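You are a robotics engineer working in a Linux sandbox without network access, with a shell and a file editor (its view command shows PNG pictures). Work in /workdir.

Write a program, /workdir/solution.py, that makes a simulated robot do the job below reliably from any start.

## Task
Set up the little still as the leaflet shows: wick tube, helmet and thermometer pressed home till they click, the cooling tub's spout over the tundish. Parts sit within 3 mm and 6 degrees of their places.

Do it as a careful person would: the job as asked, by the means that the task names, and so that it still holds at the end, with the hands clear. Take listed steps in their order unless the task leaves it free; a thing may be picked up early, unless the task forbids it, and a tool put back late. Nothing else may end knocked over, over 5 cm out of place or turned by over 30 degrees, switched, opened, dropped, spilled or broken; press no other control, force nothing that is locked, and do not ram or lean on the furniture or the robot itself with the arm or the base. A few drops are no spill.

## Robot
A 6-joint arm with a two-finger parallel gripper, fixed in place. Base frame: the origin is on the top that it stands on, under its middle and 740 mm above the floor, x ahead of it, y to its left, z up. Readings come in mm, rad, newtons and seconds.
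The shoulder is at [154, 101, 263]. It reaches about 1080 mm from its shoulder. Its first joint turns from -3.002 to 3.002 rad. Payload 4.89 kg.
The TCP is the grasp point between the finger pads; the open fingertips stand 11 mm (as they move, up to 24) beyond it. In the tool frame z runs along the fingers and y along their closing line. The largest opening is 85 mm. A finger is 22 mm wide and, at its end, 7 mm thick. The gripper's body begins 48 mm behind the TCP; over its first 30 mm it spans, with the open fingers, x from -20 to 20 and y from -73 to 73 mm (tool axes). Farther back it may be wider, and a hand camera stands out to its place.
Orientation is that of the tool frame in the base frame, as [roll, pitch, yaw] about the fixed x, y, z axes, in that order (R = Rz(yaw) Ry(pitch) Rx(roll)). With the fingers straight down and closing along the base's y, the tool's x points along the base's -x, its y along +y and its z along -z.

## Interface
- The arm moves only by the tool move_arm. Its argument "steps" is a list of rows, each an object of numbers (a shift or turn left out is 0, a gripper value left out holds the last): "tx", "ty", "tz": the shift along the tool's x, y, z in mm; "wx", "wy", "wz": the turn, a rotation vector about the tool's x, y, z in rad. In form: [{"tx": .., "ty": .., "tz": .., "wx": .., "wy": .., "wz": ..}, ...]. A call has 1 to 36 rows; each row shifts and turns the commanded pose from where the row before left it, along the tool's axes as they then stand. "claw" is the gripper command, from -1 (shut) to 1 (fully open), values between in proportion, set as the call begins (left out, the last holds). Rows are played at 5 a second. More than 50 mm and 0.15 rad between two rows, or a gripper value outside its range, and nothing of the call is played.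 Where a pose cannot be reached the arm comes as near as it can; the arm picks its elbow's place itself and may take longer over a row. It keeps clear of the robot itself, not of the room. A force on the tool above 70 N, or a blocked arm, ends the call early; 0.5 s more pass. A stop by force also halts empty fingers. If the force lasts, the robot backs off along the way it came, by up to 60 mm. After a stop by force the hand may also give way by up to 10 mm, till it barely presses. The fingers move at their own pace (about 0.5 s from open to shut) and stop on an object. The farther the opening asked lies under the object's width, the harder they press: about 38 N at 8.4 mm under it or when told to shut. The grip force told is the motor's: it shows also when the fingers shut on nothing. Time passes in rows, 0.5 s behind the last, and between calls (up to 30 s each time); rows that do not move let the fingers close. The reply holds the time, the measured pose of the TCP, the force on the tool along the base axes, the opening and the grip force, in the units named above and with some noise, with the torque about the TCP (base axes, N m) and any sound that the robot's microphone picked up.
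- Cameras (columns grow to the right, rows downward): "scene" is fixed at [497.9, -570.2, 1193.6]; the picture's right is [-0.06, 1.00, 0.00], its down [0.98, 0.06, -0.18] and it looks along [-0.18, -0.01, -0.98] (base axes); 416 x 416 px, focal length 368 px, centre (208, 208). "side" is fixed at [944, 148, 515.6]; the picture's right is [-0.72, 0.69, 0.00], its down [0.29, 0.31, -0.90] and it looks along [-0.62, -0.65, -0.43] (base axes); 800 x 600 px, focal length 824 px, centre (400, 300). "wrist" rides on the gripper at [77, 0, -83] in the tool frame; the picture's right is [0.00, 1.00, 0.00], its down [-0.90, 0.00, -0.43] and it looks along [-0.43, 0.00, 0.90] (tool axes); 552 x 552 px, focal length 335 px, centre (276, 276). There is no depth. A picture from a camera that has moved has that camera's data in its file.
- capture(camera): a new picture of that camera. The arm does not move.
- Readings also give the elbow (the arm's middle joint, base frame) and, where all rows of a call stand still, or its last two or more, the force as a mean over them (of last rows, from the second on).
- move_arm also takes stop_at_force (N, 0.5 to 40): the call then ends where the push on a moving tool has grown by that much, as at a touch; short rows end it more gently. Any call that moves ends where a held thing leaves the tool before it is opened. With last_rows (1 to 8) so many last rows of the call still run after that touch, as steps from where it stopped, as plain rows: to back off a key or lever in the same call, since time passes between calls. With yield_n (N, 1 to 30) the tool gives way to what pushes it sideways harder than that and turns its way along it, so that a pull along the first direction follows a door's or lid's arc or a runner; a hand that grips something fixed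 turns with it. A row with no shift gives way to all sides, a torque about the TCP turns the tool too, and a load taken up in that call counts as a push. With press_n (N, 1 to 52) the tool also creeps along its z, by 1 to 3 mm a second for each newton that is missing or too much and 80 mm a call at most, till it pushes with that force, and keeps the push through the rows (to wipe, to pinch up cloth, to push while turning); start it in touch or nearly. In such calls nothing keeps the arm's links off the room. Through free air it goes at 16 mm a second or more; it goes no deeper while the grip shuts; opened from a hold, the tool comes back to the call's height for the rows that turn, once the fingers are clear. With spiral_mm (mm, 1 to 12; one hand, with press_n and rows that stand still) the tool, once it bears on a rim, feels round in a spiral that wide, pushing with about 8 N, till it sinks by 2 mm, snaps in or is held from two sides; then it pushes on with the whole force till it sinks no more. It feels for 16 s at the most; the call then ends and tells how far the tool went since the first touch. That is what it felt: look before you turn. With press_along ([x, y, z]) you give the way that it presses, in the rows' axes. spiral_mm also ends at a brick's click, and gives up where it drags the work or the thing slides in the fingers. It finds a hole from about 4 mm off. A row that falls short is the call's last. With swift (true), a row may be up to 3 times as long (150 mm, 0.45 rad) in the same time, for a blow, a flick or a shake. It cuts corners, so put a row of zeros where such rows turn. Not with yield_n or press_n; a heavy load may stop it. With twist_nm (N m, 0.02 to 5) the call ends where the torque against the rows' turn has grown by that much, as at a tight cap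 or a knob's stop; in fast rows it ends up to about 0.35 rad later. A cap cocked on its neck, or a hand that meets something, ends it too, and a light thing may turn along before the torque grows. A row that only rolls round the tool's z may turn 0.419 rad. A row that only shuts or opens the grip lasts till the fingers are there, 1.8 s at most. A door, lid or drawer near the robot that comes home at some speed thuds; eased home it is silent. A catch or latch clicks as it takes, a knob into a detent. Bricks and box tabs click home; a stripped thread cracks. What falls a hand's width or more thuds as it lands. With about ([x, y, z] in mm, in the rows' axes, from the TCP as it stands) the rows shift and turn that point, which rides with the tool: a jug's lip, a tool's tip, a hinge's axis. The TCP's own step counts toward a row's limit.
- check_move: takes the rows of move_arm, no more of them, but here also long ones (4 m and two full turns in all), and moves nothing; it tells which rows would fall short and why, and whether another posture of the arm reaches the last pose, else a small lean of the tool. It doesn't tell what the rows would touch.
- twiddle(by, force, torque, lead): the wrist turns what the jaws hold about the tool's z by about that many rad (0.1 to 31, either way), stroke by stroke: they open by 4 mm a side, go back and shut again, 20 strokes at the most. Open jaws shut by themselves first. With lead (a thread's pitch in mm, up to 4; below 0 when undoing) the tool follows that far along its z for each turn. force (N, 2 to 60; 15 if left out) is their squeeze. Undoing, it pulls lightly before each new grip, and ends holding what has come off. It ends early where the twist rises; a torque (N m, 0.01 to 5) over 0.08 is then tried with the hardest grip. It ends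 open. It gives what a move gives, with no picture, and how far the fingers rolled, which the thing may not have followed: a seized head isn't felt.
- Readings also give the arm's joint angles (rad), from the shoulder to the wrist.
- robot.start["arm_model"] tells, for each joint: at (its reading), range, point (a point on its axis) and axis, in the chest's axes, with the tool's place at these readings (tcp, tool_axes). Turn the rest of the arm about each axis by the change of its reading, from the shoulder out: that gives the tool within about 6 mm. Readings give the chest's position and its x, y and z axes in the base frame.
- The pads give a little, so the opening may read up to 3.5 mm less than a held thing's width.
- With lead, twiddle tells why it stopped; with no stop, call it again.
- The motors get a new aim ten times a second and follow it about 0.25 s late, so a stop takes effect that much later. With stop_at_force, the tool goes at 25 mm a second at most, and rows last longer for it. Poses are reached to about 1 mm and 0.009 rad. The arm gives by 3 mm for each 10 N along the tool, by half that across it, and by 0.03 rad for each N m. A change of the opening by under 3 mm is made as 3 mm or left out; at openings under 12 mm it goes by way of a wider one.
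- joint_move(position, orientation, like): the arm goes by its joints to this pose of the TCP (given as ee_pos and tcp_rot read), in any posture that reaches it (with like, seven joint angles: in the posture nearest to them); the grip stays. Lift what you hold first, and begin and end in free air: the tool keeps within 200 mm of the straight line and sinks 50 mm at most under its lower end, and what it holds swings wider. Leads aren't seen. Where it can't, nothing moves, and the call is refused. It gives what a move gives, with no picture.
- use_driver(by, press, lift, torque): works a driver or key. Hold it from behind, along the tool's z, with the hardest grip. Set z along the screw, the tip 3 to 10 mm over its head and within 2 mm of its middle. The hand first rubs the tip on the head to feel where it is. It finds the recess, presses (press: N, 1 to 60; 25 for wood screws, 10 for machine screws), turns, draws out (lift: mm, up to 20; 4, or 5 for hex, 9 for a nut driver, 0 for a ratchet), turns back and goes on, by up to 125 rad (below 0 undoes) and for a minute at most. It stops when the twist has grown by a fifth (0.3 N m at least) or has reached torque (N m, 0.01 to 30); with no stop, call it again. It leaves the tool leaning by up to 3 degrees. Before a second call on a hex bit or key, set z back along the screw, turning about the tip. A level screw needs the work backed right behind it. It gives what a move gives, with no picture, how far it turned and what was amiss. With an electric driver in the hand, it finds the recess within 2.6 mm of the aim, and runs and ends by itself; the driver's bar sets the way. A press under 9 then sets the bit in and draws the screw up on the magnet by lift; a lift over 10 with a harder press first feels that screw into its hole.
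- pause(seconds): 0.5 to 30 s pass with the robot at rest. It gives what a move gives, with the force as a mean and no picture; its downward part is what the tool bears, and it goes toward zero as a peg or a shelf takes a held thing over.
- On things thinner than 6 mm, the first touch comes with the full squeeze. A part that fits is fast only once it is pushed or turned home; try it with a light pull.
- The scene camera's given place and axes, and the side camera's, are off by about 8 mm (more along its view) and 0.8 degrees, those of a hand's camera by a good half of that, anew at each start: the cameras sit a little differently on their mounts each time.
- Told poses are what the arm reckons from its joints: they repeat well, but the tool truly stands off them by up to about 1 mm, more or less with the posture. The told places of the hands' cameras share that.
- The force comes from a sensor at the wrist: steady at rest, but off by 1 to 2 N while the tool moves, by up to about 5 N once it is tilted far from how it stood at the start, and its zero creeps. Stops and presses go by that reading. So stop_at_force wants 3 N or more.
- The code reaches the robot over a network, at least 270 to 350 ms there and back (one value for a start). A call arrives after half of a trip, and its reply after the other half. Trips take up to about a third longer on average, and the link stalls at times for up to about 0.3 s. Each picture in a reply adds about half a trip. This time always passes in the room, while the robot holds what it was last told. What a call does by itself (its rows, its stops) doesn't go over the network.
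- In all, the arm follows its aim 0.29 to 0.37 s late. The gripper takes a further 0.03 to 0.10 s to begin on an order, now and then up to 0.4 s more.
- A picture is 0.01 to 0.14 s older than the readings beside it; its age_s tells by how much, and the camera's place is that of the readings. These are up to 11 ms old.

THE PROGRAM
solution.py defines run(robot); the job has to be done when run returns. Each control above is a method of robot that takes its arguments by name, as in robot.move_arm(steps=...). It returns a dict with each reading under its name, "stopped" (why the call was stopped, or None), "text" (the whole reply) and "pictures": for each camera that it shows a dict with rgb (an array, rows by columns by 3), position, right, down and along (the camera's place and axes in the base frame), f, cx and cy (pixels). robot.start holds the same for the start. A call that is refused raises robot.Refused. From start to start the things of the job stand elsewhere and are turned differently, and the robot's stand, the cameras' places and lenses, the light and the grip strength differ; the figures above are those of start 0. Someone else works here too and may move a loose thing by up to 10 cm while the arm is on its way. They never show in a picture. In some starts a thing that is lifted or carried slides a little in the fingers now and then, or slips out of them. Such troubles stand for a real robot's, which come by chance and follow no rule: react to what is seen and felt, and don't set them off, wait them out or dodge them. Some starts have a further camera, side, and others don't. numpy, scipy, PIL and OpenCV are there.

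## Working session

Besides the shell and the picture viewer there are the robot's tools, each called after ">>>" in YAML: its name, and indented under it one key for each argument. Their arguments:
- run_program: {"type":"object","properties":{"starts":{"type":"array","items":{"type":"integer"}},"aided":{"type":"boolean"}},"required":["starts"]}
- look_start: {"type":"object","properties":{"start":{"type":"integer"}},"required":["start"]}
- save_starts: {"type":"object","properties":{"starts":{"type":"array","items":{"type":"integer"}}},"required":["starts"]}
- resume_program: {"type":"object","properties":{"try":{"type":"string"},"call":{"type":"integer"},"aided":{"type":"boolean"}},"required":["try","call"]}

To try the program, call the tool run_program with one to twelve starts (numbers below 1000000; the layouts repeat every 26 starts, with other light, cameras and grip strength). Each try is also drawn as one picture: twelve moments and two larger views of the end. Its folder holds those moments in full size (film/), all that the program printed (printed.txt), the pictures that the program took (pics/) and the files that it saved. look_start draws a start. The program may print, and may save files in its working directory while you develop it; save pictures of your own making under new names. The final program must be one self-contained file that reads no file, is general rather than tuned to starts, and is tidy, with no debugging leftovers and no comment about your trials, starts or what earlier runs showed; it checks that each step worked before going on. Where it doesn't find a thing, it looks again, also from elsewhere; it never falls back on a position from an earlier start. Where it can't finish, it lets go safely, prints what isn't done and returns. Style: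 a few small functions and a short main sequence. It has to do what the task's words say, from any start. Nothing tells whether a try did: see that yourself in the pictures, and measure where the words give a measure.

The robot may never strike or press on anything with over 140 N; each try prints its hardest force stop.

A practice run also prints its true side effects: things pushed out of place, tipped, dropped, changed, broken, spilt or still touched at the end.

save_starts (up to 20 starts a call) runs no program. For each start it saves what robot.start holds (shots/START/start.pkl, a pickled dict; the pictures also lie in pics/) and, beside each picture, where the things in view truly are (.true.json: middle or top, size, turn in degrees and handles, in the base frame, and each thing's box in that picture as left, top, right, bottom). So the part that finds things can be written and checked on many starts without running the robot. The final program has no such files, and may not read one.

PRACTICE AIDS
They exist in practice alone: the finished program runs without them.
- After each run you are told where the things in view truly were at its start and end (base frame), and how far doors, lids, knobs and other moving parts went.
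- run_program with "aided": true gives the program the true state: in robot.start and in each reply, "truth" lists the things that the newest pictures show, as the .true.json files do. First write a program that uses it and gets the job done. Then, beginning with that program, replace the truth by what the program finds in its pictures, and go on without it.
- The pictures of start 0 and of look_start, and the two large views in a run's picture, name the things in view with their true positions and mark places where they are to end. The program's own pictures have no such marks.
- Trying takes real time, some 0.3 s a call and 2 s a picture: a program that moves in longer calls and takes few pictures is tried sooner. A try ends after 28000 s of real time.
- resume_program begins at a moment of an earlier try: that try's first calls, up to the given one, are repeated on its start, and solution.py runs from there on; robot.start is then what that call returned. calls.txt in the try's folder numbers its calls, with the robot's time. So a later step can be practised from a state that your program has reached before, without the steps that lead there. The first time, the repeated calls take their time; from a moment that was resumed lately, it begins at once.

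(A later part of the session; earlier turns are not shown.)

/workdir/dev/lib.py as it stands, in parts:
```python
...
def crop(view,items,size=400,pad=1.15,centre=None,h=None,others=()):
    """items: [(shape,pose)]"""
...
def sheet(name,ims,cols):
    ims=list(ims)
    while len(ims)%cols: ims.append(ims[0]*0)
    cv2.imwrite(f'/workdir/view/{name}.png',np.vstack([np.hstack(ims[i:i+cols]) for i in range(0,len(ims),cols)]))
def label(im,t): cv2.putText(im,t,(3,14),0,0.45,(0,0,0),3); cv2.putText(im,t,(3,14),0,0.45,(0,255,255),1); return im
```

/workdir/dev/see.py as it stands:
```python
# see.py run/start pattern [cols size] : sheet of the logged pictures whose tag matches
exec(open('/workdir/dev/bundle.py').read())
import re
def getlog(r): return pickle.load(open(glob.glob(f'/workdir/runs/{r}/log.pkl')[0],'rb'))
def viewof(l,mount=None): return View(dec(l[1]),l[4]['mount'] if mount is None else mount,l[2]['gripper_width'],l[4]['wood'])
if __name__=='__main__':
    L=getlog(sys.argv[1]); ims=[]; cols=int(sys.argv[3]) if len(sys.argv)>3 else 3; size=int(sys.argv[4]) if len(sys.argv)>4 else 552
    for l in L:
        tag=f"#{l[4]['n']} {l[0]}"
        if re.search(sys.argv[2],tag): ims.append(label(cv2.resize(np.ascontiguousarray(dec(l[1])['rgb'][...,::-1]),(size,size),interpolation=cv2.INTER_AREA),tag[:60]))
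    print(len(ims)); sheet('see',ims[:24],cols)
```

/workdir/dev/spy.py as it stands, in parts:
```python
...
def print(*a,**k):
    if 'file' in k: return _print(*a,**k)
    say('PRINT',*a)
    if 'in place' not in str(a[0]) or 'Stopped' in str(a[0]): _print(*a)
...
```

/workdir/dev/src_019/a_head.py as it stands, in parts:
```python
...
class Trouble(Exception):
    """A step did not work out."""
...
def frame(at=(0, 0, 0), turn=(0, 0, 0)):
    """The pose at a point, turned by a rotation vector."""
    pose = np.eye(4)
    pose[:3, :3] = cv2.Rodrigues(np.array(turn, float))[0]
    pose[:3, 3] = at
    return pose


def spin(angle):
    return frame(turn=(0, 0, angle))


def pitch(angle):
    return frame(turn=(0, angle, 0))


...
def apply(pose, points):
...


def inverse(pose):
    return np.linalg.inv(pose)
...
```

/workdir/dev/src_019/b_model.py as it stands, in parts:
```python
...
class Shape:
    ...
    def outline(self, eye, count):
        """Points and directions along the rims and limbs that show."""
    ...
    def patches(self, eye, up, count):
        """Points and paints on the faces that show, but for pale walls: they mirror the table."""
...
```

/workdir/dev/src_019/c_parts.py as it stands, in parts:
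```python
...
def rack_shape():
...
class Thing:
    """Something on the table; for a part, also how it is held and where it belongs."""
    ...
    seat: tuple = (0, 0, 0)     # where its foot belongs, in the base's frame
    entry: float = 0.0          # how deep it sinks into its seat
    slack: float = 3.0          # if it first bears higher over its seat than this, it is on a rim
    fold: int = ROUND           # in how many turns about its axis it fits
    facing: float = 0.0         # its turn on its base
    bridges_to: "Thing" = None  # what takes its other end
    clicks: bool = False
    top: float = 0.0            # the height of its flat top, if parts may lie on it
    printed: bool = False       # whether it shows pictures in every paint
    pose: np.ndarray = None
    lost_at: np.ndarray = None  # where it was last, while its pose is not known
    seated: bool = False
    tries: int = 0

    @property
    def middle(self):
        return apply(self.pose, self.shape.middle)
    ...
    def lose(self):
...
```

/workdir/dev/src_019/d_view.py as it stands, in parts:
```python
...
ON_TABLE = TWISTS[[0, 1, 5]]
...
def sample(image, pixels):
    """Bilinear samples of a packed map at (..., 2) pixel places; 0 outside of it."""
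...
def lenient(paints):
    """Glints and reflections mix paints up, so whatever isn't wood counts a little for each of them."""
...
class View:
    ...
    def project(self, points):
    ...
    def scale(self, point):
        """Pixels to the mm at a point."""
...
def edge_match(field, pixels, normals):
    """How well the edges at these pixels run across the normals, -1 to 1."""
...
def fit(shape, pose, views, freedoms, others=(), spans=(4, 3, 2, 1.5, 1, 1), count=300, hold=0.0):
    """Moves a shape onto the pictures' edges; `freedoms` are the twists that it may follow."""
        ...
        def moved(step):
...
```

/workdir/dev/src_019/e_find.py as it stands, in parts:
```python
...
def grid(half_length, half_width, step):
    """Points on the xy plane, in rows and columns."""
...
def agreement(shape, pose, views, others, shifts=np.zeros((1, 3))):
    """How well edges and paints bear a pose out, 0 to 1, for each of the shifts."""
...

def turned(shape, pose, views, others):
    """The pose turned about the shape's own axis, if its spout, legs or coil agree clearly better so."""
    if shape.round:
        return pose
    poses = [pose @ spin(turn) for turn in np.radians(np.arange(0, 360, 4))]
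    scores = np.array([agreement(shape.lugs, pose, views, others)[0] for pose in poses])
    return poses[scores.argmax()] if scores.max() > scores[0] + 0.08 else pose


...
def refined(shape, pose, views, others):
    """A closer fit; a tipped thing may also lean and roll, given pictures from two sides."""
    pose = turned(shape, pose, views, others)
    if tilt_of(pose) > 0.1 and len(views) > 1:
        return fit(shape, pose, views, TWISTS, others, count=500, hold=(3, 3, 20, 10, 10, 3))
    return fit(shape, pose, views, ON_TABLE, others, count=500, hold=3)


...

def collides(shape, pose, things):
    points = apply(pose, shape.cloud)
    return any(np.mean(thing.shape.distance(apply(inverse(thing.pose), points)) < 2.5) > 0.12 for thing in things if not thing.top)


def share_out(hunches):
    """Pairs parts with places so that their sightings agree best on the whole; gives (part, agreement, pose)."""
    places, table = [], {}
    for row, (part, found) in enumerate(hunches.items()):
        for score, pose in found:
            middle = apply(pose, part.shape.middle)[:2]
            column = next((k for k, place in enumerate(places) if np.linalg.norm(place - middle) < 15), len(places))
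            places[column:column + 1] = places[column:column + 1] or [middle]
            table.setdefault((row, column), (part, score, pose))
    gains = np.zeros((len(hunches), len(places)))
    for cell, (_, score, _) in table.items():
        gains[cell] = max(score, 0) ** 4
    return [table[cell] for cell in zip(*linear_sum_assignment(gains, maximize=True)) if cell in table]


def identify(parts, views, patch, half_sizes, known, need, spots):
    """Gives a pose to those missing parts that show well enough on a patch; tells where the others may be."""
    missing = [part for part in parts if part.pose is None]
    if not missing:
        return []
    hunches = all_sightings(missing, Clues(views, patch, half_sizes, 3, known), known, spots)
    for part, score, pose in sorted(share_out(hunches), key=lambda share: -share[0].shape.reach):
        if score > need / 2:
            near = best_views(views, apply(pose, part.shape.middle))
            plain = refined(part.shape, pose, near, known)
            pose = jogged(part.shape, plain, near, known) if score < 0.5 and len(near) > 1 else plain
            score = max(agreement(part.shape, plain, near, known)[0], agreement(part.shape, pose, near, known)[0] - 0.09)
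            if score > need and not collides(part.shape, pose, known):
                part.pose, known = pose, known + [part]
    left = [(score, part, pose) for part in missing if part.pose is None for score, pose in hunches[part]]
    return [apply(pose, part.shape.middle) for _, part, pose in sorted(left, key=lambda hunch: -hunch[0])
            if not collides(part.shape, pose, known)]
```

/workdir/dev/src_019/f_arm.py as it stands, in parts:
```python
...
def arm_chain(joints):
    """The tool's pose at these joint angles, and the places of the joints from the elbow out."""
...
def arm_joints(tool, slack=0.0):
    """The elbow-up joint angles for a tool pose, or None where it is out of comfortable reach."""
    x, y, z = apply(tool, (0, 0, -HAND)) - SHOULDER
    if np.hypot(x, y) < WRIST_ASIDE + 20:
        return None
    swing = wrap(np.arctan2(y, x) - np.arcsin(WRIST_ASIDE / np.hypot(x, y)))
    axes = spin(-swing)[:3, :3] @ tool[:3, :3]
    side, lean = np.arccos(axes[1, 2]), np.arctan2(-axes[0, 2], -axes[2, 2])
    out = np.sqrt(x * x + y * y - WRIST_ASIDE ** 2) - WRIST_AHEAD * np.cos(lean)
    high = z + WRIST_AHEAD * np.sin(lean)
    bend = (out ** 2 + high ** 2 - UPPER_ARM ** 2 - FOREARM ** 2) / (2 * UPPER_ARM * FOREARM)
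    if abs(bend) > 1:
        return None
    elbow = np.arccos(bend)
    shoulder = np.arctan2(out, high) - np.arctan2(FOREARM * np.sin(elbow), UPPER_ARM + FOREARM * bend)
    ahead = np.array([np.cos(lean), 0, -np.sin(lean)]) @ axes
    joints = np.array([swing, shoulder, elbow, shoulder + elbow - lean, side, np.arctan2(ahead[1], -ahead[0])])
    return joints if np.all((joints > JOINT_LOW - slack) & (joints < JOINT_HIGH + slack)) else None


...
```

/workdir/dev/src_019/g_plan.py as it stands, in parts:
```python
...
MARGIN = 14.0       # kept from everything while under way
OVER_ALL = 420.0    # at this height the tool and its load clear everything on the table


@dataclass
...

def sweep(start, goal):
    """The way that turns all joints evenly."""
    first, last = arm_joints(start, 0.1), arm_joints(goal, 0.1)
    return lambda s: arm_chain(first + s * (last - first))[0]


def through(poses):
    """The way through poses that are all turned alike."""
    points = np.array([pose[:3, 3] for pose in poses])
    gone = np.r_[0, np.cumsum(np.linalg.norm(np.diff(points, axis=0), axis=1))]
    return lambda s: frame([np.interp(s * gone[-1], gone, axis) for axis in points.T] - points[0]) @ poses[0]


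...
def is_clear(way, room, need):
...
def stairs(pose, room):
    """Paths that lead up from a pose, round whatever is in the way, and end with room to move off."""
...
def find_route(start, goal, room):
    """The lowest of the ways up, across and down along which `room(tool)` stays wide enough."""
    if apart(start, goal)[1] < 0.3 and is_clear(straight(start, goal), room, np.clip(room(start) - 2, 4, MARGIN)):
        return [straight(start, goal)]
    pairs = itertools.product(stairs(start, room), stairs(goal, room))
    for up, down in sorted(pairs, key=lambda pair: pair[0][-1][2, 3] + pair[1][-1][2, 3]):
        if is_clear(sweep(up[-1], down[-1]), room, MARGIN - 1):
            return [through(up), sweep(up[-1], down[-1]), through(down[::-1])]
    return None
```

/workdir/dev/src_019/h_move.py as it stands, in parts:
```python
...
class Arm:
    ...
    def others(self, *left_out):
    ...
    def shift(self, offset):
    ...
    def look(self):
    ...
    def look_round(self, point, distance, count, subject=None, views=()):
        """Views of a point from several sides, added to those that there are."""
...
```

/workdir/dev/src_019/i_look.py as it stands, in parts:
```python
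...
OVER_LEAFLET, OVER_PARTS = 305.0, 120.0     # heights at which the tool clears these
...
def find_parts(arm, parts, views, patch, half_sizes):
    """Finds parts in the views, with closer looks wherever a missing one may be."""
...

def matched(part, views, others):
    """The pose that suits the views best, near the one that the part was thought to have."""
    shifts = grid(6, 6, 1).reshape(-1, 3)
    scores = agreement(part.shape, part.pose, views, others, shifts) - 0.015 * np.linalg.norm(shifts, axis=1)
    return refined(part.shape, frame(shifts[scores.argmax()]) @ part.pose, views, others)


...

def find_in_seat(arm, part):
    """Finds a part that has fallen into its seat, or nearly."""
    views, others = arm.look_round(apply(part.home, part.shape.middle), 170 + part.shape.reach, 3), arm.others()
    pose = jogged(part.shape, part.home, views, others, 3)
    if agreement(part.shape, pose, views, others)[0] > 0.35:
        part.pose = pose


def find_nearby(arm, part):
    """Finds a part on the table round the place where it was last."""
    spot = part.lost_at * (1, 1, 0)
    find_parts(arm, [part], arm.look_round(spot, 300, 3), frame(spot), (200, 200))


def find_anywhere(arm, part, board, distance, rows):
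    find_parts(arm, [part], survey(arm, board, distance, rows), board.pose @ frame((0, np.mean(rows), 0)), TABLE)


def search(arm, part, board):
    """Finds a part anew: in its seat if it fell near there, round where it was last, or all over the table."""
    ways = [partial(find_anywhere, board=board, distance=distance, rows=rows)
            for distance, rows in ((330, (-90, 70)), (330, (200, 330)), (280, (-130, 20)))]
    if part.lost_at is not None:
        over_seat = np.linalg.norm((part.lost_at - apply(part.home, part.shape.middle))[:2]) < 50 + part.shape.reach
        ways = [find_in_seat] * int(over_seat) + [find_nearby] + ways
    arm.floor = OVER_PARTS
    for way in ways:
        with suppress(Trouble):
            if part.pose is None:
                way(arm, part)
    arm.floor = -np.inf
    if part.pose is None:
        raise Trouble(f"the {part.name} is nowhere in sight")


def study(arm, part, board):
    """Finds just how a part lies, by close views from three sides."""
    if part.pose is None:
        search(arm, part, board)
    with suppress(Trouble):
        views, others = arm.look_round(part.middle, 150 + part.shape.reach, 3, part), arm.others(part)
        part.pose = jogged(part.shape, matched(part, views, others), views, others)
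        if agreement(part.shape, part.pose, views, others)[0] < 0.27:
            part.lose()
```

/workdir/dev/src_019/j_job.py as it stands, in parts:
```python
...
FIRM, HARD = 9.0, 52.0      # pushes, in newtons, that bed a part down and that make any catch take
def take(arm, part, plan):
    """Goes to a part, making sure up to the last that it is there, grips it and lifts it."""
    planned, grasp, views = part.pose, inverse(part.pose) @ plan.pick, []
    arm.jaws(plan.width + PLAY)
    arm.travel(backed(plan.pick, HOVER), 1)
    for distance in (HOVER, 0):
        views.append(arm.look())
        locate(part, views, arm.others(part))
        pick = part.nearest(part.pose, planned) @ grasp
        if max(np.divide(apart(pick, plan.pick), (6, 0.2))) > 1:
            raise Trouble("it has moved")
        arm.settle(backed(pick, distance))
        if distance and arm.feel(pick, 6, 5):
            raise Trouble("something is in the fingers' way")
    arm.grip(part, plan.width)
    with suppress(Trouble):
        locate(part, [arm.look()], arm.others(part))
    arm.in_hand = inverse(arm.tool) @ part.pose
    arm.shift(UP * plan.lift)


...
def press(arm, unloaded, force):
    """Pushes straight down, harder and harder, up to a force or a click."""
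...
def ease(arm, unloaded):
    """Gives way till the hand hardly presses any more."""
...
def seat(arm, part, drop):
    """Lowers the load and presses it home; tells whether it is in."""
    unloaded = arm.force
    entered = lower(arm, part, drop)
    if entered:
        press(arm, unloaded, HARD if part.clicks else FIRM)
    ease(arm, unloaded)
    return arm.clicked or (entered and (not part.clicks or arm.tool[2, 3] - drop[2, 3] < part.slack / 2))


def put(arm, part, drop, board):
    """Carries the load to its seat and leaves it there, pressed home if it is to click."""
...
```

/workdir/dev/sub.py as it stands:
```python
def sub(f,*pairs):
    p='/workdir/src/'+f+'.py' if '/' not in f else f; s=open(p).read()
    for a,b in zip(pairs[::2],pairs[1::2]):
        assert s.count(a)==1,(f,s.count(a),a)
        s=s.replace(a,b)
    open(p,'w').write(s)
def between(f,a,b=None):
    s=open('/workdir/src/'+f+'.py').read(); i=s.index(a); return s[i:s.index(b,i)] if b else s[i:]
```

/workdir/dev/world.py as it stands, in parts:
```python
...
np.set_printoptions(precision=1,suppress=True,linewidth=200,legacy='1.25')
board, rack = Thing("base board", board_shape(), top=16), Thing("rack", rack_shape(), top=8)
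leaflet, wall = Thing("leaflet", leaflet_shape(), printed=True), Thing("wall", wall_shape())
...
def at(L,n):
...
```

```bash
cd /workdir && export OMP_NUM_THREADS=1 OPENBLAS_NUM_THREADS=1 && cat > /tmp/t.py <<'E'
exec(open('/workdir/dev/world.py').read())
L=getlog('019_start17')
for l in L:
    if 32<=l[4]['n']<=77 or 440<=l[4]['n']<=472:
        v=l[1]; p=np.array(v['position']); d=np.array(v['along']); print(l[4]['n'],l[0][-40:],p, p+d*(42-p[2])/d[2])
E
python /tmp/t.py; grep -B3 -A12 -m1 "find_nearby\|find_anywhere" runs/019_start52/trace.txt | cut -c1-170
```

```text
32 :look_at<survey<find_everything [ 208.5 -607.   328.6] [ 229.1 -606.4   42. ]
34 :look_at<survey<find_everything [ 207.6 -807.6  329.1] [ 228.1 -806.6   42. ]
36 at<look_round<find_parts<find_everything [ 195.2 -479.7  240.7] [ 290.4 -313.    42. ]
38 at<look_round<find_parts<find_everything [ 108.1 -328.9  240.1] [ 300.6 -328.6   42. ]
40 at<look_round<find_parts<find_everything [ 337.4 -234.1  286.9] [ 279.8 -333.1   42. ]
42 at<look_round<find_parts<find_everything [ 406.7 -222.5  286.9] [ 349.  -321.5   42. ]
44 at<look_round<find_parts<find_everything [ 271.  -382.9  286.6] [ 359.1 -308.6   42. ]
47 at<look_round<find_parts<find_everything [ 454.5 -350.8  286.1] [ 344.6 -311.3   42. ]
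49 at<look_round<find_parts<find_everything [ 485.7 -358.8  265.7] [ 386.4 -321.3   42. ]
51 at<look_round<find_parts<find_everything [ 329.7 -228.8  264.9] [ 384.3 -320.9   42. ]
53 at<look_round<find_parts<find_everything [ 301.  -390.9  266.5] [ 381.9 -323.5   42. ]
55 at<look_round<find_parts<find_everything [ 185.1 -525.3  286.7] [ 294.3 -484.8   42. ]
57 at<look_round<find_parts<find_everything [ 339.7 -393.7  286.4] [ 280.8 -493.6   42. ]
59 at<look_round<find_parts<find_everything [ 367.9 -557.3  287.6] [ 280.7 -482.7   42. ]
61 at<look_round<find_parts<find_everything [ 430.1 -369.5  266.1] [ 330.9 -332.3   42. ]
63 at<look_round<find_parts<find_everything [ 346.8 -225.4  265.9] [ 329.2 -329.4   42. ]
65 at<look_round<find_parts<find_everything [ 276.1 -425.9  265.6] [ 328.5 -332.7   42. ]
67 at<look_round<find_parts<find_everything [ 250.5 -541.4  266.5] [ 303.1 -450.4   42. ]
69 at<look_round<find_parts<find_everything [ 286.  -342.7  266.2] [ 304.6 -446.7   42. ]
71 at<look_round<find_parts<find_everything [ 412.2 -448.7  266.1] [ 305.8 -447.    42. ]
73 at<look_round<find_parts<find_everything [ 411.7 -392.5  286.5] [ 296.1 -392.4   42. ]
75 at<look_round<find_parts<find_everything [ 220.4 -323.3  287.1] [ 309.7 -398.    42. ]
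77 at<look_round<find_parts<find_everything [ 250.2 -486.4  287.6] [ 308.2 -384.2   42. ]
441 nd<find_parts<find_anywhere<search<study [ 146.  -438.8  237.9] [ 291.  -315.6   42. ]
443 nd<find_parts<find_anywhere<search<study [ 117.7 -263.8  239.6] [ 297.2 -330.4   42. ]
446 nd<find_parts<find_anywhere<search<study [ 429.6 -324.   265.4] [ 271.4 -324.1   42. ]
449 nd<find_parts<find_anywhere<search<study [ 367.3 -608.4  286.5] [ 279.6 -533.    42. ]
453 nd<find_parts<find_anywhere<search<study [ 184.3 -576.5  287.4] [ 293.7 -536.7   42. ]
455 nd<find_parts<find_anywhere<search<study [ 211.4 -666.5  264.5] [ 290.4 -528.1   42. ]
459 nd<find_parts<find_anywhere<search<study [ 350.3 -392.4  286.7] [ 370.9 -279.    42. ]
461 nd<find_parts<find_anywhere<search<study [ 315.7 -193.3  286.6] [ 373.1 -294.1   42. ]
463 nd<find_parts<find_anywhere<search<study [ 470.7 -250.3  287.2] [ 360.7 -288.2   42. ]
466 nd<find_parts<find_anywhere<search<study [ 173.7 -357.1  226.8] [ 108.6 -243.4   42. ]
469 nd<find_parts<find_anywhere<search<study [ 275.9 -230.7  202.7] [ 119.8 -229.2   42. ]
472 nd<find_parts<find_anywhere<search<study [ -13.2 -273.5  281.5] [  91.5 -234.4   42. ]
#118   identify found [] missing ['wick tube']
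#124   identify found [] missing ['wick tube']
#131   identify found [] missing ['wick tube']
#131   find_nearby wick tube none 25s
#152   survey 10
#152   jogged 0.33 -> 0.33 tilt 0 -> 0 at [ 272.9 -633.7   25.5]
#152   identify found [] missing ['wick tube']
#152   jogged 0.33 -> 0.33 tilt 0 -> 0 at [ 272.9 -633.7   25.5]
#152   identify found [] missing ['wick tube']
#159   jogged 0.31 -> 0.31 tilt 90 -> 90 at [ 472.1 -456.     7.7]
#159   identify found [('wick tube', 0.31)] missing []
#159   find_anywhere wick tube err [ 1.1 -0.  -0.3] tilt 89.8/90 17s
#159   search wick tube err [ 1.1 -0.  -0.3] tilt 89.8/90 42s
#166   jogged 0.47 -> 0.47 tilt 90 -> 90 at [ 471.7 -455.8    7.5]
#166   study wick tube err [ 0.7  0.2 -0.5] tilt 89.7/90 45s
#166 == wick tube 488.5 try 2 err [ 0.7  0.2 -0.5] tilt 89.7/90
```

```bash
cd /workdir && export OMP_NUM_THREADS=1 OPENBLAS_NUM_THREADS=1 && sed -n '/== wick/,/find_nearby/p' runs/019_start52/trace.txt | cut -c1-170 | head -30; python dev/see.py 019_start52 '^#(9[0-9]|10[0-3]|15[3-9]) ' 4 400
```

```text
#73 == wick tube 200.3 try 0 err [ 1.6 -0.5 -0.5] tilt 0.0/0
#73   plan_move cost 7.3 w 16 lift 14 lean 0/0 at [ 417.6 -415.5   33.1] 13s
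#76   locate 0.75 moved [-0.5  1.3  0. ] err [ 1.   0.7 -0.5] tilt 0.0/0
#82    TRUTH MOVED tube [416.0, -415.0, 10.0] [471.0, -456.0, 8.0] 90
#82   locate TROUBLE it is not where it was
#82   take TROUBLE it is not where it was
#82 PRINT wick tube: it is not where it was
#83   let_go 
#90   jogged -0.00 -> -0.00 tilt 0 -> 0 at [ 417.5 -414.4    9.5]
#90   study wick tube none
#97   identify found [] missing ['wick tube']
#97   identify found [] missing ['wick tube']
#104   jogged 0.31 -> 0.36 tilt 141 -> 129 at [ 295.4 -614.    23.3]
#104   identify found [] missing ['wick tube']
#111   jogged 0.23 -> 0.23 tilt 141 -> 141 at [ 466.9 -456.5    8.9]
#111   identify found [] missing ['wick tube']
#118   identify found [] missing ['wick tube']
#124   identify found [] missing ['wick tube']
#131   identify found [] missing ['wick tube']
#131   find_nearby wick tube none 25s
#166 == wick tube 488.5 try 2 err [ 0.7  0.2 -0.5] tilt 89.7/90
#166   plan_move None
#166   plan_regrip cost 11.9 lean 30/11 to [ 453.9 -437.1   31.6] tilt 49 38s
#169   locate 0.38 moved [-0.4  0.9  0. ] err [ 0.3  1.2 -0.5] tilt 89.7/90
#175   locate 0.36 moved [ 0.2 -0.4  0.2] err [ 0.5  0.8 -0.3] tilt 89.8/90
#181   locate 0.23 moved [-0.4 -0.2  0. ] err [-0.9 -0.4 -0.3] tilt 89.8/90
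#182   take width 15.7 F [-0.7 -2.2  1.9]
#187   set_down 
#193   jogged 0.77 -> 0.77 tilt 48 -> 48 at [ 457.3 -437.2    8. ]
#193   study wick tube err [ 0.3 -0.2 -1. ] tilt 48.2/47
9
```

View /workdir/view/see.png

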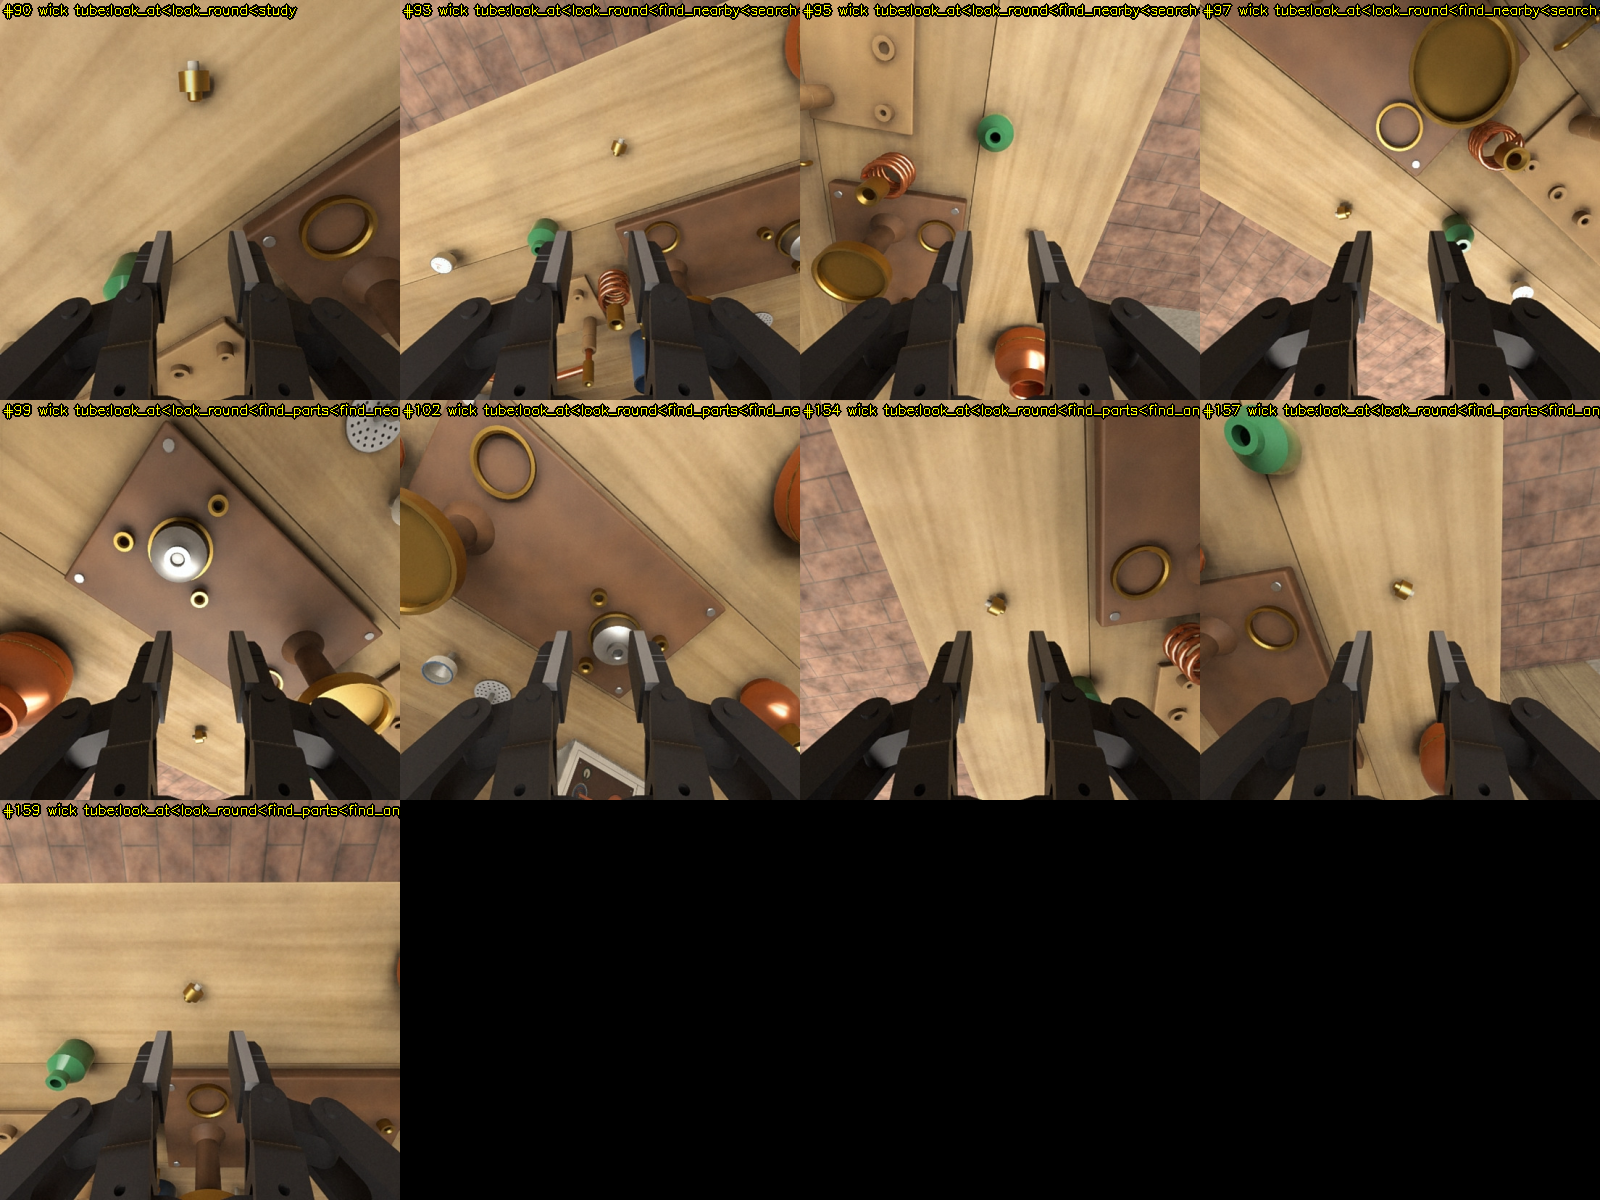

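```bash
cd /workdir && export OMP_NUM_THREADS=1 OPENBLAS_NUM_THREADS=1 && cat dev/lib.py dev/bundle.py | head -90
```

```text
import pickle,sys,glob,time,json
for _f in sorted(glob.glob('/workdir/src/*.py')): exec(compile(open(_f).read(),_f,'exec'))
def dec(p):
    p=dict(p)
    if p['rgb'].ndim<3: p['rgb']=cv2.imdecode(p['rgb'],1)
    return p
def toolof(r):
    T=np.eye(4); T[:3,:3]=Rotation.from_euler('xyz',r['tcp_rot']).as_matrix(); T[:3,3]=r['ee_pos']; return T
def crop(view,items,size=400,pad=1.15,centre=None,h=None,others=()):
    """items: [(shape,pose)]"""
    sh,po=items[0] if items else (None,None)
    c=view.project(apply(po,sh.middle)) if centre is None else np.array(centre,float)
    if h is None: h=max(12,sh.reach*view.scale(apply(po,sh.middle))*pad)
    k=size/2/h
    M=np.array([[k,0,size/2-k*c[0]],[0,k,size/2-k*c[1]]])
    im=np.ascontiguousarray(cv2.warpAffine(view.rgb,M,(size,size),flags=cv2.INTER_CUBIC)[...,::-1])
    for sh,po in items:
        pts,_=view.outline(sh,po,others,int(300+sh.reach*4))
        for u in (view.project(pts)-c)*k+size/2: cv2.circle(im,tuple(np.round(u).astype(int)),1,(255,255,0),-1 if size>300 else 0) if size>300 else cv2.line(im,tuple(np.round(u).astype(int)),tuple(np.round(u).astype(int)),(255,255,0))
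    return im
def sheet(name,ims,cols):
    ims=list(ims)
    while len(ims)%cols: ims.append(ims[0]*0)
    cv2.imwrite(f'/workdir/view/{name}.png',np.vstack([np.hstack(ims[i:i+cols]) for i in range(0,len(ims),cols)]))
def label(im,t): cv2.putText(im,t,(3,14),0,0.45,(0,0,0),3); cv2.putText(im,t,(3,14),0,0.45,(0,255,255),1); return im
exec(open('/workdir/dev/lib.py').read())
from scipy.spatial import cKDTree
import inspect
def defaults(f): return {k:p.default for k,p in inspect.signature(f).parameters.items()}
def tune(make,par,obs,free,spans=(2,1.5,1,1),mounts=False,count=1200,prior=0.5):
    """obs: list of [pose, views, freedoms]; poses (and mounts) refitted jointly"""
    par=dict(par); n=len(free)
    for span in spans:
        jit={k:v+1e-2*np.sin(i*7.1+1) for i,(k,v) in enumerate(par.items())}
        sh=make(**jit); alt=[]
        for k in free:
            s2=make(**{**jit,k:jit[k]+1e-4}); alt.append((s2.at,None if len(s2.at)==len(sh.at) else cKDTree(s2.at)))
        own=cKDTree(sh.at)
        H=np.eye(n)*prior; g=np.zeros(n); res=[]; back=[]
        for o in obs:
            Js=[];Rs=[];Ws=[]; about=apply(o[0],sh.middle)
            for v in o[1]:
                pts,nrm=v.outline(sh,o[0],o[3] if len(o)>3 and isinstance(o[3],list) else (),count)
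                if len(pts)<20: continue
                tg,w=edge_targets(v,pts,nrm,span); u=v.project(pts); r=np.sum((u-tg)*nrm,1); loc=apply(inverse(o[0]),pts)
                J=[]; i0=own.query(loc)[1]
                for at,tr in alt:
                    if tr is None: q=at[i0]
                    else: d,i=tr.query(loc); q=at[i]
                    q=np.where((np.linalg.norm(q-loc,axis=1)<1e-2)[:,None],q,loc)
                    J.append(np.sum((v.project(apply(o[0],q))-u)*nrm,1)/1e-4)
                for tw in o[2]: J.append(np.sum((v.project(apply(nudged(np.eye(4),tw*1e-3,about),pts))-u)*nrm,1)/1e-3)
                if mounts:
                    for e in np.eye(6)*1e-3: J.append(np.sum((v.pixels(apply(inverse(v.pose@frame(e[:3],e[3:]/300)),pts))-u)*nrm,1)/1e-3)
                Js.append(np.array(J).T);Rs.append(r);Ws.append(w/(1+(r/(span/2))**2))
            if not Js: back.append(None); continue
            J=np.vstack(Js);r=np.concatenate(Rs);w=np.concatenate(Ws); res.append(r[w>.2])
            A=(J.T*w)@J; b=(J.T*w)@r; Ai=np.linalg.inv(A[n:,n:]+np.eye(len(A)-n)*.1); K=A[:n,n:]@Ai
            H+=A[:n,:n]-K@A[n:,:n]; g+=b[:n]-K@b[n:]; back.append((Ai,A[n:,:n],b[n:],about))
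        st=-np.linalg.solve(H,g)
        for o,bk in zip(obs,back):
            if bk is None: continue
            e=-bk[0]@(bk[2]+bk[1]@st); k=len(o[2]); o[0]=nudged(o[0],e[:k]@o[2],bk[3])
            if mounts:
                m=o[1][0].mount@frame(e[k:k+3],e[k+3:]/300)
                for v in o[1]: v.mount=m
        for k,d in zip(free,st): par[k]=jit[k]+d
    print({k:round(float(par[k]),2) for k in free},'rms',np.concatenate(res).std().round(3),flush=True)
    return par
def load(s):
    T,L=pickle.load(open(f'/workdir/data/{s}.pkl','rb'))
    T={t['name'].split()[-1]:t for l in [(0,0,0,T)]+L for t in l[3]}
    p=T['pipe']; B=frame([*p['centre'][:2],0])@spin(np.radians(p['yaw']))@frame([-302,-72,0])
    return T,L,B
def board_make(L=273.9,W=153.1,H=17.5,bv=2,bx=-72.5,by=13,bi=22.6,bo=26.9,bh=22.7,sr=45.9,si=3.4,so=7.8,sh=25.8,sc=1.6,px=87.7,py=13,pi=30.1,po=33.3,ph=99.2,pf=92.2,pb=88.5,fx=87.5,fy=-47.6,fi=19.7,fo=23.1,fh=21.1,c=1.3,pc=1.6,col=13,ft=20.6,fth=29.4,sx=125.3,sy=65.3,scr=4.3,sch=18.5):
    return Shape(slab(L,W,H,BROWN,bevel=bv),ring(bi,bo,H-1,bh,BRASS,(bx,by,0),c),ring(fi,fo,H-1,fh,BRASS,(fx,fy,0),c),
       *[ring(si,so,H-1,sh,BRASS,np.add(a,(bx,by,0)),sc) for a in threefold(sr)],
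       *[lathe([(scr,H-1),(scr,sch),(0,sch)],PALE,(i*sx,j*sy,0)) for i in(1,-1) for j in(1,-1)],
       lathe([(ft,H),(col,fth),(col,pb),(po,pb),(po,ph),(pi+pc,ph),(pi,ph-pc),(pi,pf),(0,pf)],[BROWN]*2+[BRASS]*6,(px,py,0)))
def rack_make(L=224,W=102,H=8,cx=90,cy=-30,h1=62,h2=30,r1=8.5,r2=8.5,x0=-2,x1=55,x2=105,x3=174,y=-56,z0=17,z1=13,z2=17,z3=18,o0=7,o1=8.5,o2=8,o3=8,tx=160):
    return Shape(slab(L,W,H,WOOD,frame((cx,cy,0)),bevel=.5),ring(5,r1,H,h1,WOOD),ring(5,r2,H,h2,WOOD,(tx,0,0)),
       *[ring(o-4.5,o,H,z,WOOD,(x,y,0)) for x,z,o in ((x0,z0,o0),(x1,z1,o1),(x2,z2,o2),(x3,z3,o3))])
NAMES='burner wick trivet boiler sieve helmet flask tundish tub worm pipe thermometer'.split()
def tname(n): return 'tube' if n=='wick' else n
def truepose(n,t):
    P=frame([*t['centre'][:2],t['foot_top_z'][0]])@spin(np.radians(t['yaw']))
    if n=='tub': P=P@frame([0,17,0])@spin(-np.pi/2)
    if n=='pipe': P=P@frame([-79.5,0,31.5])
    return P
STARTS=(55,56,57,59,60,62,66,68,19,21,23,33,35,74)
```

```bash
cd /workdir && export OMP_NUM_THREADS=1 OPENBLAS_NUM_THREADS=1 && cat > /tmp/t.py <<'E'
exec(open('/workdir/dev/world.py').read())
L=getlog('019_start52'); w=P['wick tube']; at(L,169); pose=w.pose; ims=[]; row2=[]
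COL=np.array([(120,180,220),(40,60,110),(30,90,230),(0,220,220),(255,255,255),(0,200,0),(220,80,0),(0,0,0)],np.uint8)
for l in L:
    if l[4]['n'] in (90,157,159,162,164,166,169,175):
        v=viewof(l); po=fit(w.shape,pose,[v],ON_TABLE[:2]); pts,n=v.outline(w.shape,po,[],120); e=edge_match(v.soft_edges,v.project(pts)[None],n).mean()
        pp,ex=v.patches(w.shape,po,[],100); sh=lenient(sample(v.paints,v.project(pp)[None]))[0,np.arange(len(pp)),ex]
        ims.append(label(crop(v,[(w.shape,po)],300,1.4),f"{l[4]['n']} e {e:.2f} p {sh.mean():.2f} s {v.scale(w.middle):.1f}"))
        v.rgb=COL[v.paints.argmax(2)][...,::-1].copy(); row2.append(crop(v,[(w.shape,po)],300,1.4))
sheet('see',ims[:4]+row2[:4]+ims[4:]+row2[4:],4)
E
python /tmp/t.py
```

```text
(no output)
```

View /workdir/view/see.png

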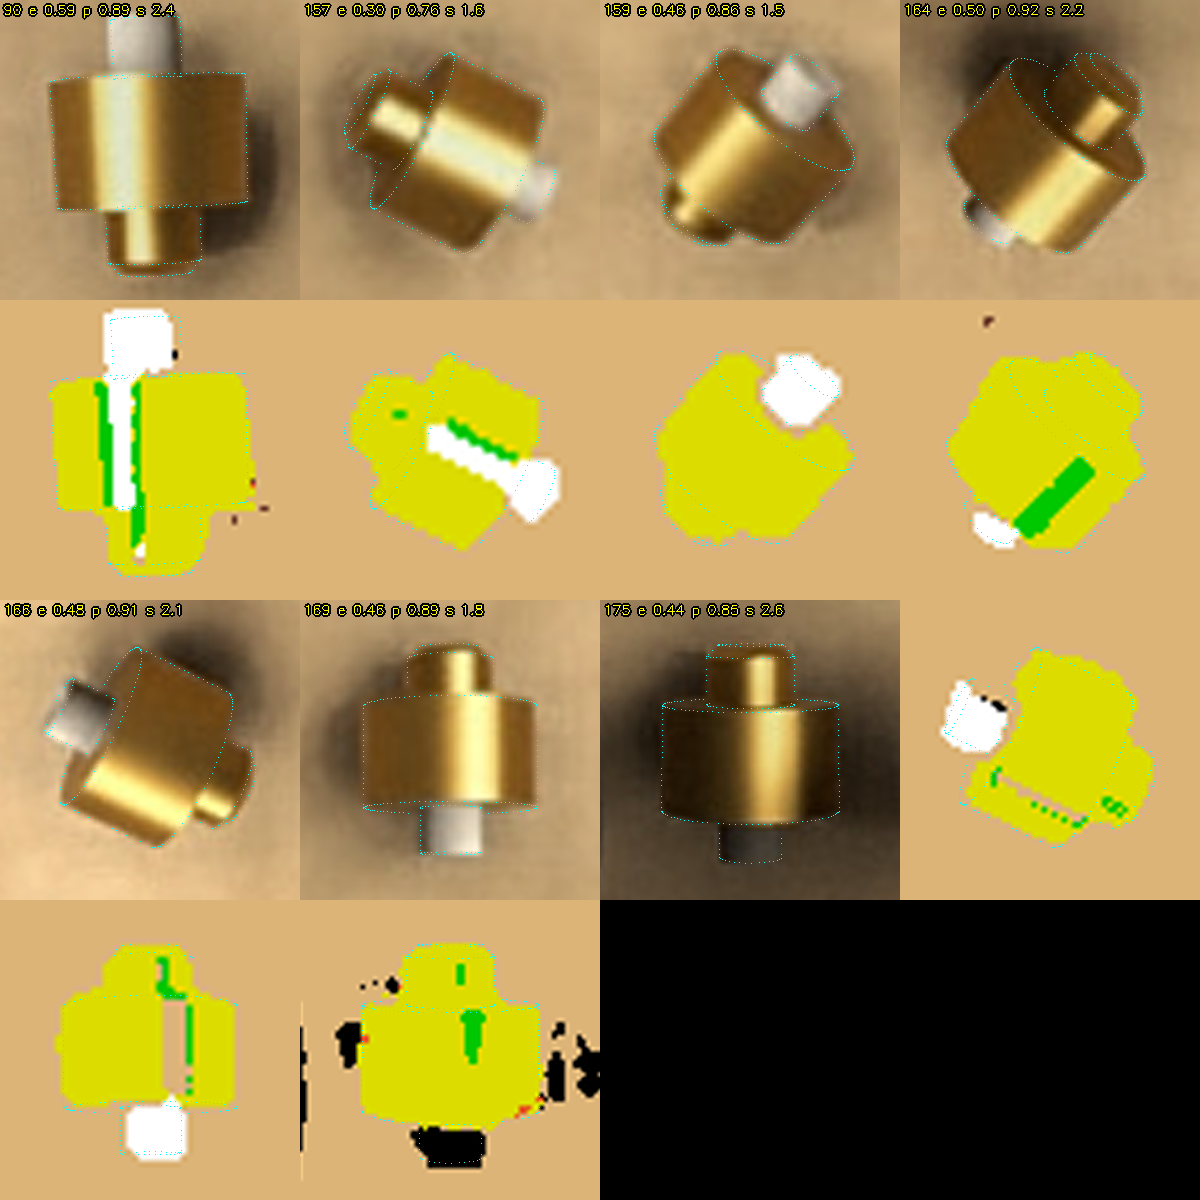

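```bash
cd /workdir && cat dev/idc.py dev/idt.py dev/ch.py | head -70
```

```text
# idc.py runs... : close-look identify on logged views: the truly missing ones, then each other part alone (false positives)
exec(open('/workdir/dev/world.py').read())
for r in sys.argv[1:]:
    L=getlog(r); G=[x for x in L if 'find_parts' in x[0] and 'survey' not in x[0]]
    for k in range(0,len(G)-2,3):
        g=G[k:k+3]; l=at(L,g[0][4]['n']); V=[viewof(x) for x in g]
        truth={t['name'].split()[-1]:t for x in L if x[4]['n']<=g[-1][4]['n'] for t in x[3] or []}
        A=sum(np.eye(3)-np.outer(v.pose[:3,2],v.pose[:3,2]) for v in V); spot=np.linalg.solve(A,sum((np.eye(3)-np.outer(v.pose[:3,2],v.pose[:3,2]))@v.pose[:3,3] for v in V))
        def rep(p):
            t=truth[{'wick tube':'tube','swan neck':'pipe'}.get(p.name,p.name)]; d=np.linalg.norm(spot-t['centre'])
            if p.pose is None: return f"{p.name} missed t{t['tilt']}" if d<40 else ''
            return f"{p.name} {agreement(p.shape,p.pose,V,[q for q in T if q.pose is not None and q is not p])[0]:.2f} {(p.middle-t['centre']).round()} t{np.degrees(tilt_of(p.pose)):.0f}/{t['tilt']}"
        miss=[p for p in parts if p.pose is None]; t0=time.time()
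        if not miss: continue
        size=20+max(p.shape.reach for p in miss)
        identify(miss,V,frame(spot*(1,1,0)),(size,size),[t for t in T if t.pose is not None],0.27,2)
        out=[rep(p) for p in miss]; dt=time.time()-t0
        if k<3:
          for p in parts:
            if p not in miss and np.linalg.norm((p.middle-spot)[:2])>100:
                keep,p.pose=p.pose,None; size=20+p.shape.reach
                identify([p],V,frame(spot*(1,1,0)),(size,size),[t for t in T if t.pose is not None],0.27,2)
                if p.pose is not None: out.append('FALSE '+rep(p))
                p.pose=keep
        print(r,g[0][4]['n'],f'{dt:.0f}s',' | '.join(o for o in out if o),flush=True)
# idt.py runs... : startup identify on the logged surveys
exec(open('/workdir/dev/world.py').read())
for r in sys.argv[1:]:
    L=getlog(r); l=next(l for l in L if l[0].startswith('burner')); at(L,l[4]['n'])
    S=[x for x in L if x[4]['n']<l[4]['n'] and ('survey' in x[0] or 'calibrate' in x[0] or 'find_board' in x[0])]
    truth={t['name'].split()[-1]:t for x in S for t in x[3] or []}; del L
    V=[viewof(x,l[4]['mount']) for x in S]
    for p in parts:
        if not p.bridges_to: p.pose=None
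    t0=time.time(); identify(parts,V,board.pose,TABLE,[t for t in T if t.pose is not None],0.5,4); h=identify(parts,V,board.pose,TABLE,[t for t in T if t.pose is not None],0.45,10)
    out=[]
    for p in parts:
        t=truth[{'wick tube':'tube','swan neck':'pipe'}.get(p.name,p.name)]
        if p.pose is None: out.append(f"{p.name} MISSING t{t['tilt']} hunch {[k for k,x in enumerate(h) if np.linalg.norm(x-t['centre'])<25][:2]}"); continue
        e=p.middle-t['centre']; tl=np.degrees(tilt_of(p.pose))
        if np.linalg.norm(e)>3 or abs(tl-t['tilt'])>3 or t['tilt']>3: out.append(f"{p.name} {e} t{tl:.0f}/{t['tilt']}")
    print(r,f'{time.time()-t0:.0f}s',' | '.join(out),flush=True)
# ch.py runs... : check_hold on the logged carry views, against the truth
exec(open('/workdir/dev/world.py').read())
for r in sys.argv[1:]:
    L=getlog(r); out=[]
    for l in L:
        if 'aim' in l[0] and l[4]['load']:
            at(L,l[4]['n']); arm=armat(l); p=P[l[4]['load']]; arm.load=p; arm.opening=l[2]['gripper_width']; arm.in_hand=inverse(arm.tool)@p.pose
            b=p.pose; t=tru(l,p); check_hold(arm,viewof(l)); d,a=apart(b,p.pose)
            if t and (d>1.2 or a>0.035 or abs(np.degrees(tilt_of(p.pose))-t['tilt'])>2.5 or abs(p.middle[2]-t['centre'][2])>1.6): out.append(f"{p.name[:5]} d{d:.1f} a{np.degrees(a):.0f} e{(p.middle-t['centre']).round(1)} t{np.degrees(tilt_of(p.pose)):.0f}/{t['tilt']}")
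    print(r,' | '.join(out),flush=True)
```

```bash
cd /workdir && export OMP_NUM_THREADS=1 OPENBLAS_NUM_THREADS=1 && cat > /tmp/e.py <<'E'
exec(open('/workdir/dev/sub.py').read())
sub('c_parts','''    printed: bool = False ''','''    holder: bool = False        # whether loose parts may stand in its sockets
    printed: bool = False ''')
sub('j_job','Thing("rack", rack_shape(), top=8)','Thing("rack", rack_shape(), top=8, holder=True)')
sub('/workdir/dev/world.py','Thing("rack", rack_shape(), top=8)','Thing("rack", rack_shape(), top=8, holder=True)')
sub('e_find',between('e_find','def collides','def share_out'),'''def collides(shape, pose, things):
    """Whether a shape would be just where one of the things is, or one of the fittings on its top."""
    points = apply(pose, shape.cloud)
    return any(np.mean((thing.shape.distance(apply(inverse(thing.pose), points)) < 2.5) & (points[:, 2] > thing.top + 3)) > 0.12
               for thing in things if not thing.holder)


''',
'def turned(shape, pose, views, others):','def turned(shape, pose, views, others, widest=np.pi):',
'''    poses = [pose @ spin(turn) for turn in np.radians(np.arange(0, 360, 4))]
''','''    poses = [pose @ spin(turn) for turn in sorted(np.linspace(-widest, widest, 11 + 2 * int(40 * widest / np.pi)), key=abs)]
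''',
'''    pose = turned(shape, pose, views, others)
    if tilt_of''','''    if tilt_of''',
'plain = refined(part.shape, pose, near, known)','plain = refined(part.shape, turned(part.shape, pose, near, known), near, known)')
sub('g_plan',between('g_plan','def sweep','def through'),'''def sweep(start, goal, detour):
    """The way that turns all joints evenly, or with a detour by a posture that is clear of the robot's stand."""
    first, last = arm_joints(start, 0.1), arm_joints(goal, 0.1)
    bulge = detour * np.r_[0, EASY - (first + last)[1:5] / 2, 0]
    return lambda s: arm_chain(first + s * (last - first) + np.sin(np.pi * s) * bulge)[0]


''',between('g_plan','    pairs = itertools.product(stairs','    return None'),'''    pairs = sorted(itertools.product(stairs(start, room), stairs(goal, room)), key=lambda pair: pair[0][-1][2, 3] + pair[1][-1][2, 3])
    for detour, (up, down) in itertools.product((0, 1), pairs):
        across = sweep(up[-1], down[-1], detour)
        if is_clear(across, room, MARGIN - 1):
            return [through(up), across, through(down[::-1])]
''','''clear everything on the table
''','''clear everything on the table
EASY = arm_joints(frame((560, 0, OVER_ALL)) @ pitch(np.pi))[1:5]
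''')
sub('i_look',between('i_look','def matched','def find_in_seat'),'''def matched(part, views, others, widest_turn=np.pi):
    """The pose that suits the views best, near the one that the part was thought to have."""
    shifts = grid(6, 6, 1).reshape(-1, 3)
    scores = agreement(part.shape, part.pose, views, others, shifts) - 0.015 * np.linalg.norm(shifts, axis=1)
    pose = turned(part.shape, frame(shifts[scores.argmax()]) @ part.pose, views, others, widest_turn)
    return refined(part.shape, pose, views, others)


def locate(part, views, others, widest_turn=np.pi):
    """Fits a part to some views, or fails if the last one doesn't show it about where it was."""
    pose = matched(part, views, others, widest_turn)
    if agreement(part.shape, pose, views[-1:], others)[0] < 0.2:
        raise Trouble("it is not where it was")
    part.pose = pose


def lose_moved(arm, views, spot):
    """Forgets the places of the loose parts near a spot that plainly aren't there any more; tells if there are any."""
    def is_gone(part, others):
        shown = max(len(view.outline(part.shape, part.pose, others, 120)[0]) for view in views)
        return shown > 25 and agreement(part.shape, part.pose, views, others, grid(4, 4, 2).reshape(-1, 3)).max() < 0.06

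    near = [part for part in arm.others() if part.base and not part.seated and np.linalg.norm((part.middle - spot)[:2]) < 200]
    gone = [part for part in near if is_gone(part, arm.others(part))]
    for part in gone:
        part.lose()
    return bool(gone)


''',between('i_look','def find_nearby','def find_anywhere'),'''def find_nearby(arm, part):
    """Looks round the place where a part was last, for it and for any other that has been moved."""
    spot = (part.lost_at if part.pose is None else part.middle) * (1, 1, 0)
    views = arm.look_round(spot, 300, 3)
    lose_moved(arm, views, spot)
    find_parts(arm, [thing for thing in arm.things if thing.base and thing.pose is None], views, frame(spot), (200, 200))


''',between('i_look','def search','def study'),'''def from_above(arm, way, part):
    """Tries a way of finding a part, with the tool kept clear of parts wherever they may be."""
    arm.floor = OVER_PARTS
    with suppress(Trouble):
        way(arm, part)
    arm.floor = -np.inf


def search(arm, part, board):
    """Finds a lost part: in its seat if it fell near there, round where it was last, or all over the table."""
    ways = [partial(find_anywhere, board=board, distance=distance, rows=rows)
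            for distance, rows in ((330, (-90, 70)), (330, (200, 330)), (280, (-130, 20)))]
    if part.pose is None and part.lost_at is not None:
        over_seat = part.base.seated or part.base is board
        over_seat = over_seat and np.linalg.norm((part.lost_at - apply(part.home, part.shape.middle))[:2]) < 50 + part.shape.reach
        ways = [find_in_seat] * int(over_seat) + [find_nearby] + ways
    for way in ways:
        if part.pose is None:
            from_above(arm, way, part)


''','''    if part.pose is None:
        search(arm, part, board)
    with suppress''','''    search(arm, part, board)
    if part.pose is None:
        raise Trouble(f"the {part.name} is nowhere in sight")
    with suppress''')
sub('j_job','''        locate(part, views, arm.others(part))
''','''        if lose_moved(arm, views[-1:], part.middle):
            raise Trouble("something has been moved")
        locate(part, views, arm.others(part))
''','locate(part, [arm.look()], arm.others(part))','locate(part, [arm.look()], arm.others(part), 0.14)',
'''        press(arm, unloaded, HARD if part.clicks else FIRM)
''','''        press(arm, unloaded, HARD if part.clicks else FIRM)
        ease(arm, unloaded)
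        drift = (arm.tool - drop)[:3, 3] * (1, 1, 0)
        if 0.4 < np.linalg.norm(drift) < 2:
            arm.shift(-drift)
''')
E
python /tmp/e.py && grep -n "bridges_to" src/*.py | cut -c1-160
```

```text
src/c_parts.py:130:    bridges_to: "Thing" = None  # what takes its other end
src/c_parts.py:153:        toward = self.bridges_to.pose[:3, 3] - at if self.bridges_to else self.base.pose[:3, 0]
src/c_parts.py:193:    pipe = Thing("swan neck", pipe_shape(), on_bend, helmet, (0, 0, 51.5), 18, 6, fold=1, bridges_to=worm)
src/i_look.py:89:    find_rack(arm, rack, next(part for part in parts if part.bridges_to), board, views)
src/j_job.py:66:    error, far = arm_error(arm, view, board), part.bridges_to
src/j_job.py:68:                   bridges_to=far and sighted(arm, far, far.crown, 25, [view], error))
src/j_job.py:179:                other.seated and (other.bridges_to is part or np.linalg.norm((other.pose - part.pose)[:2, 3]) < 10)
```

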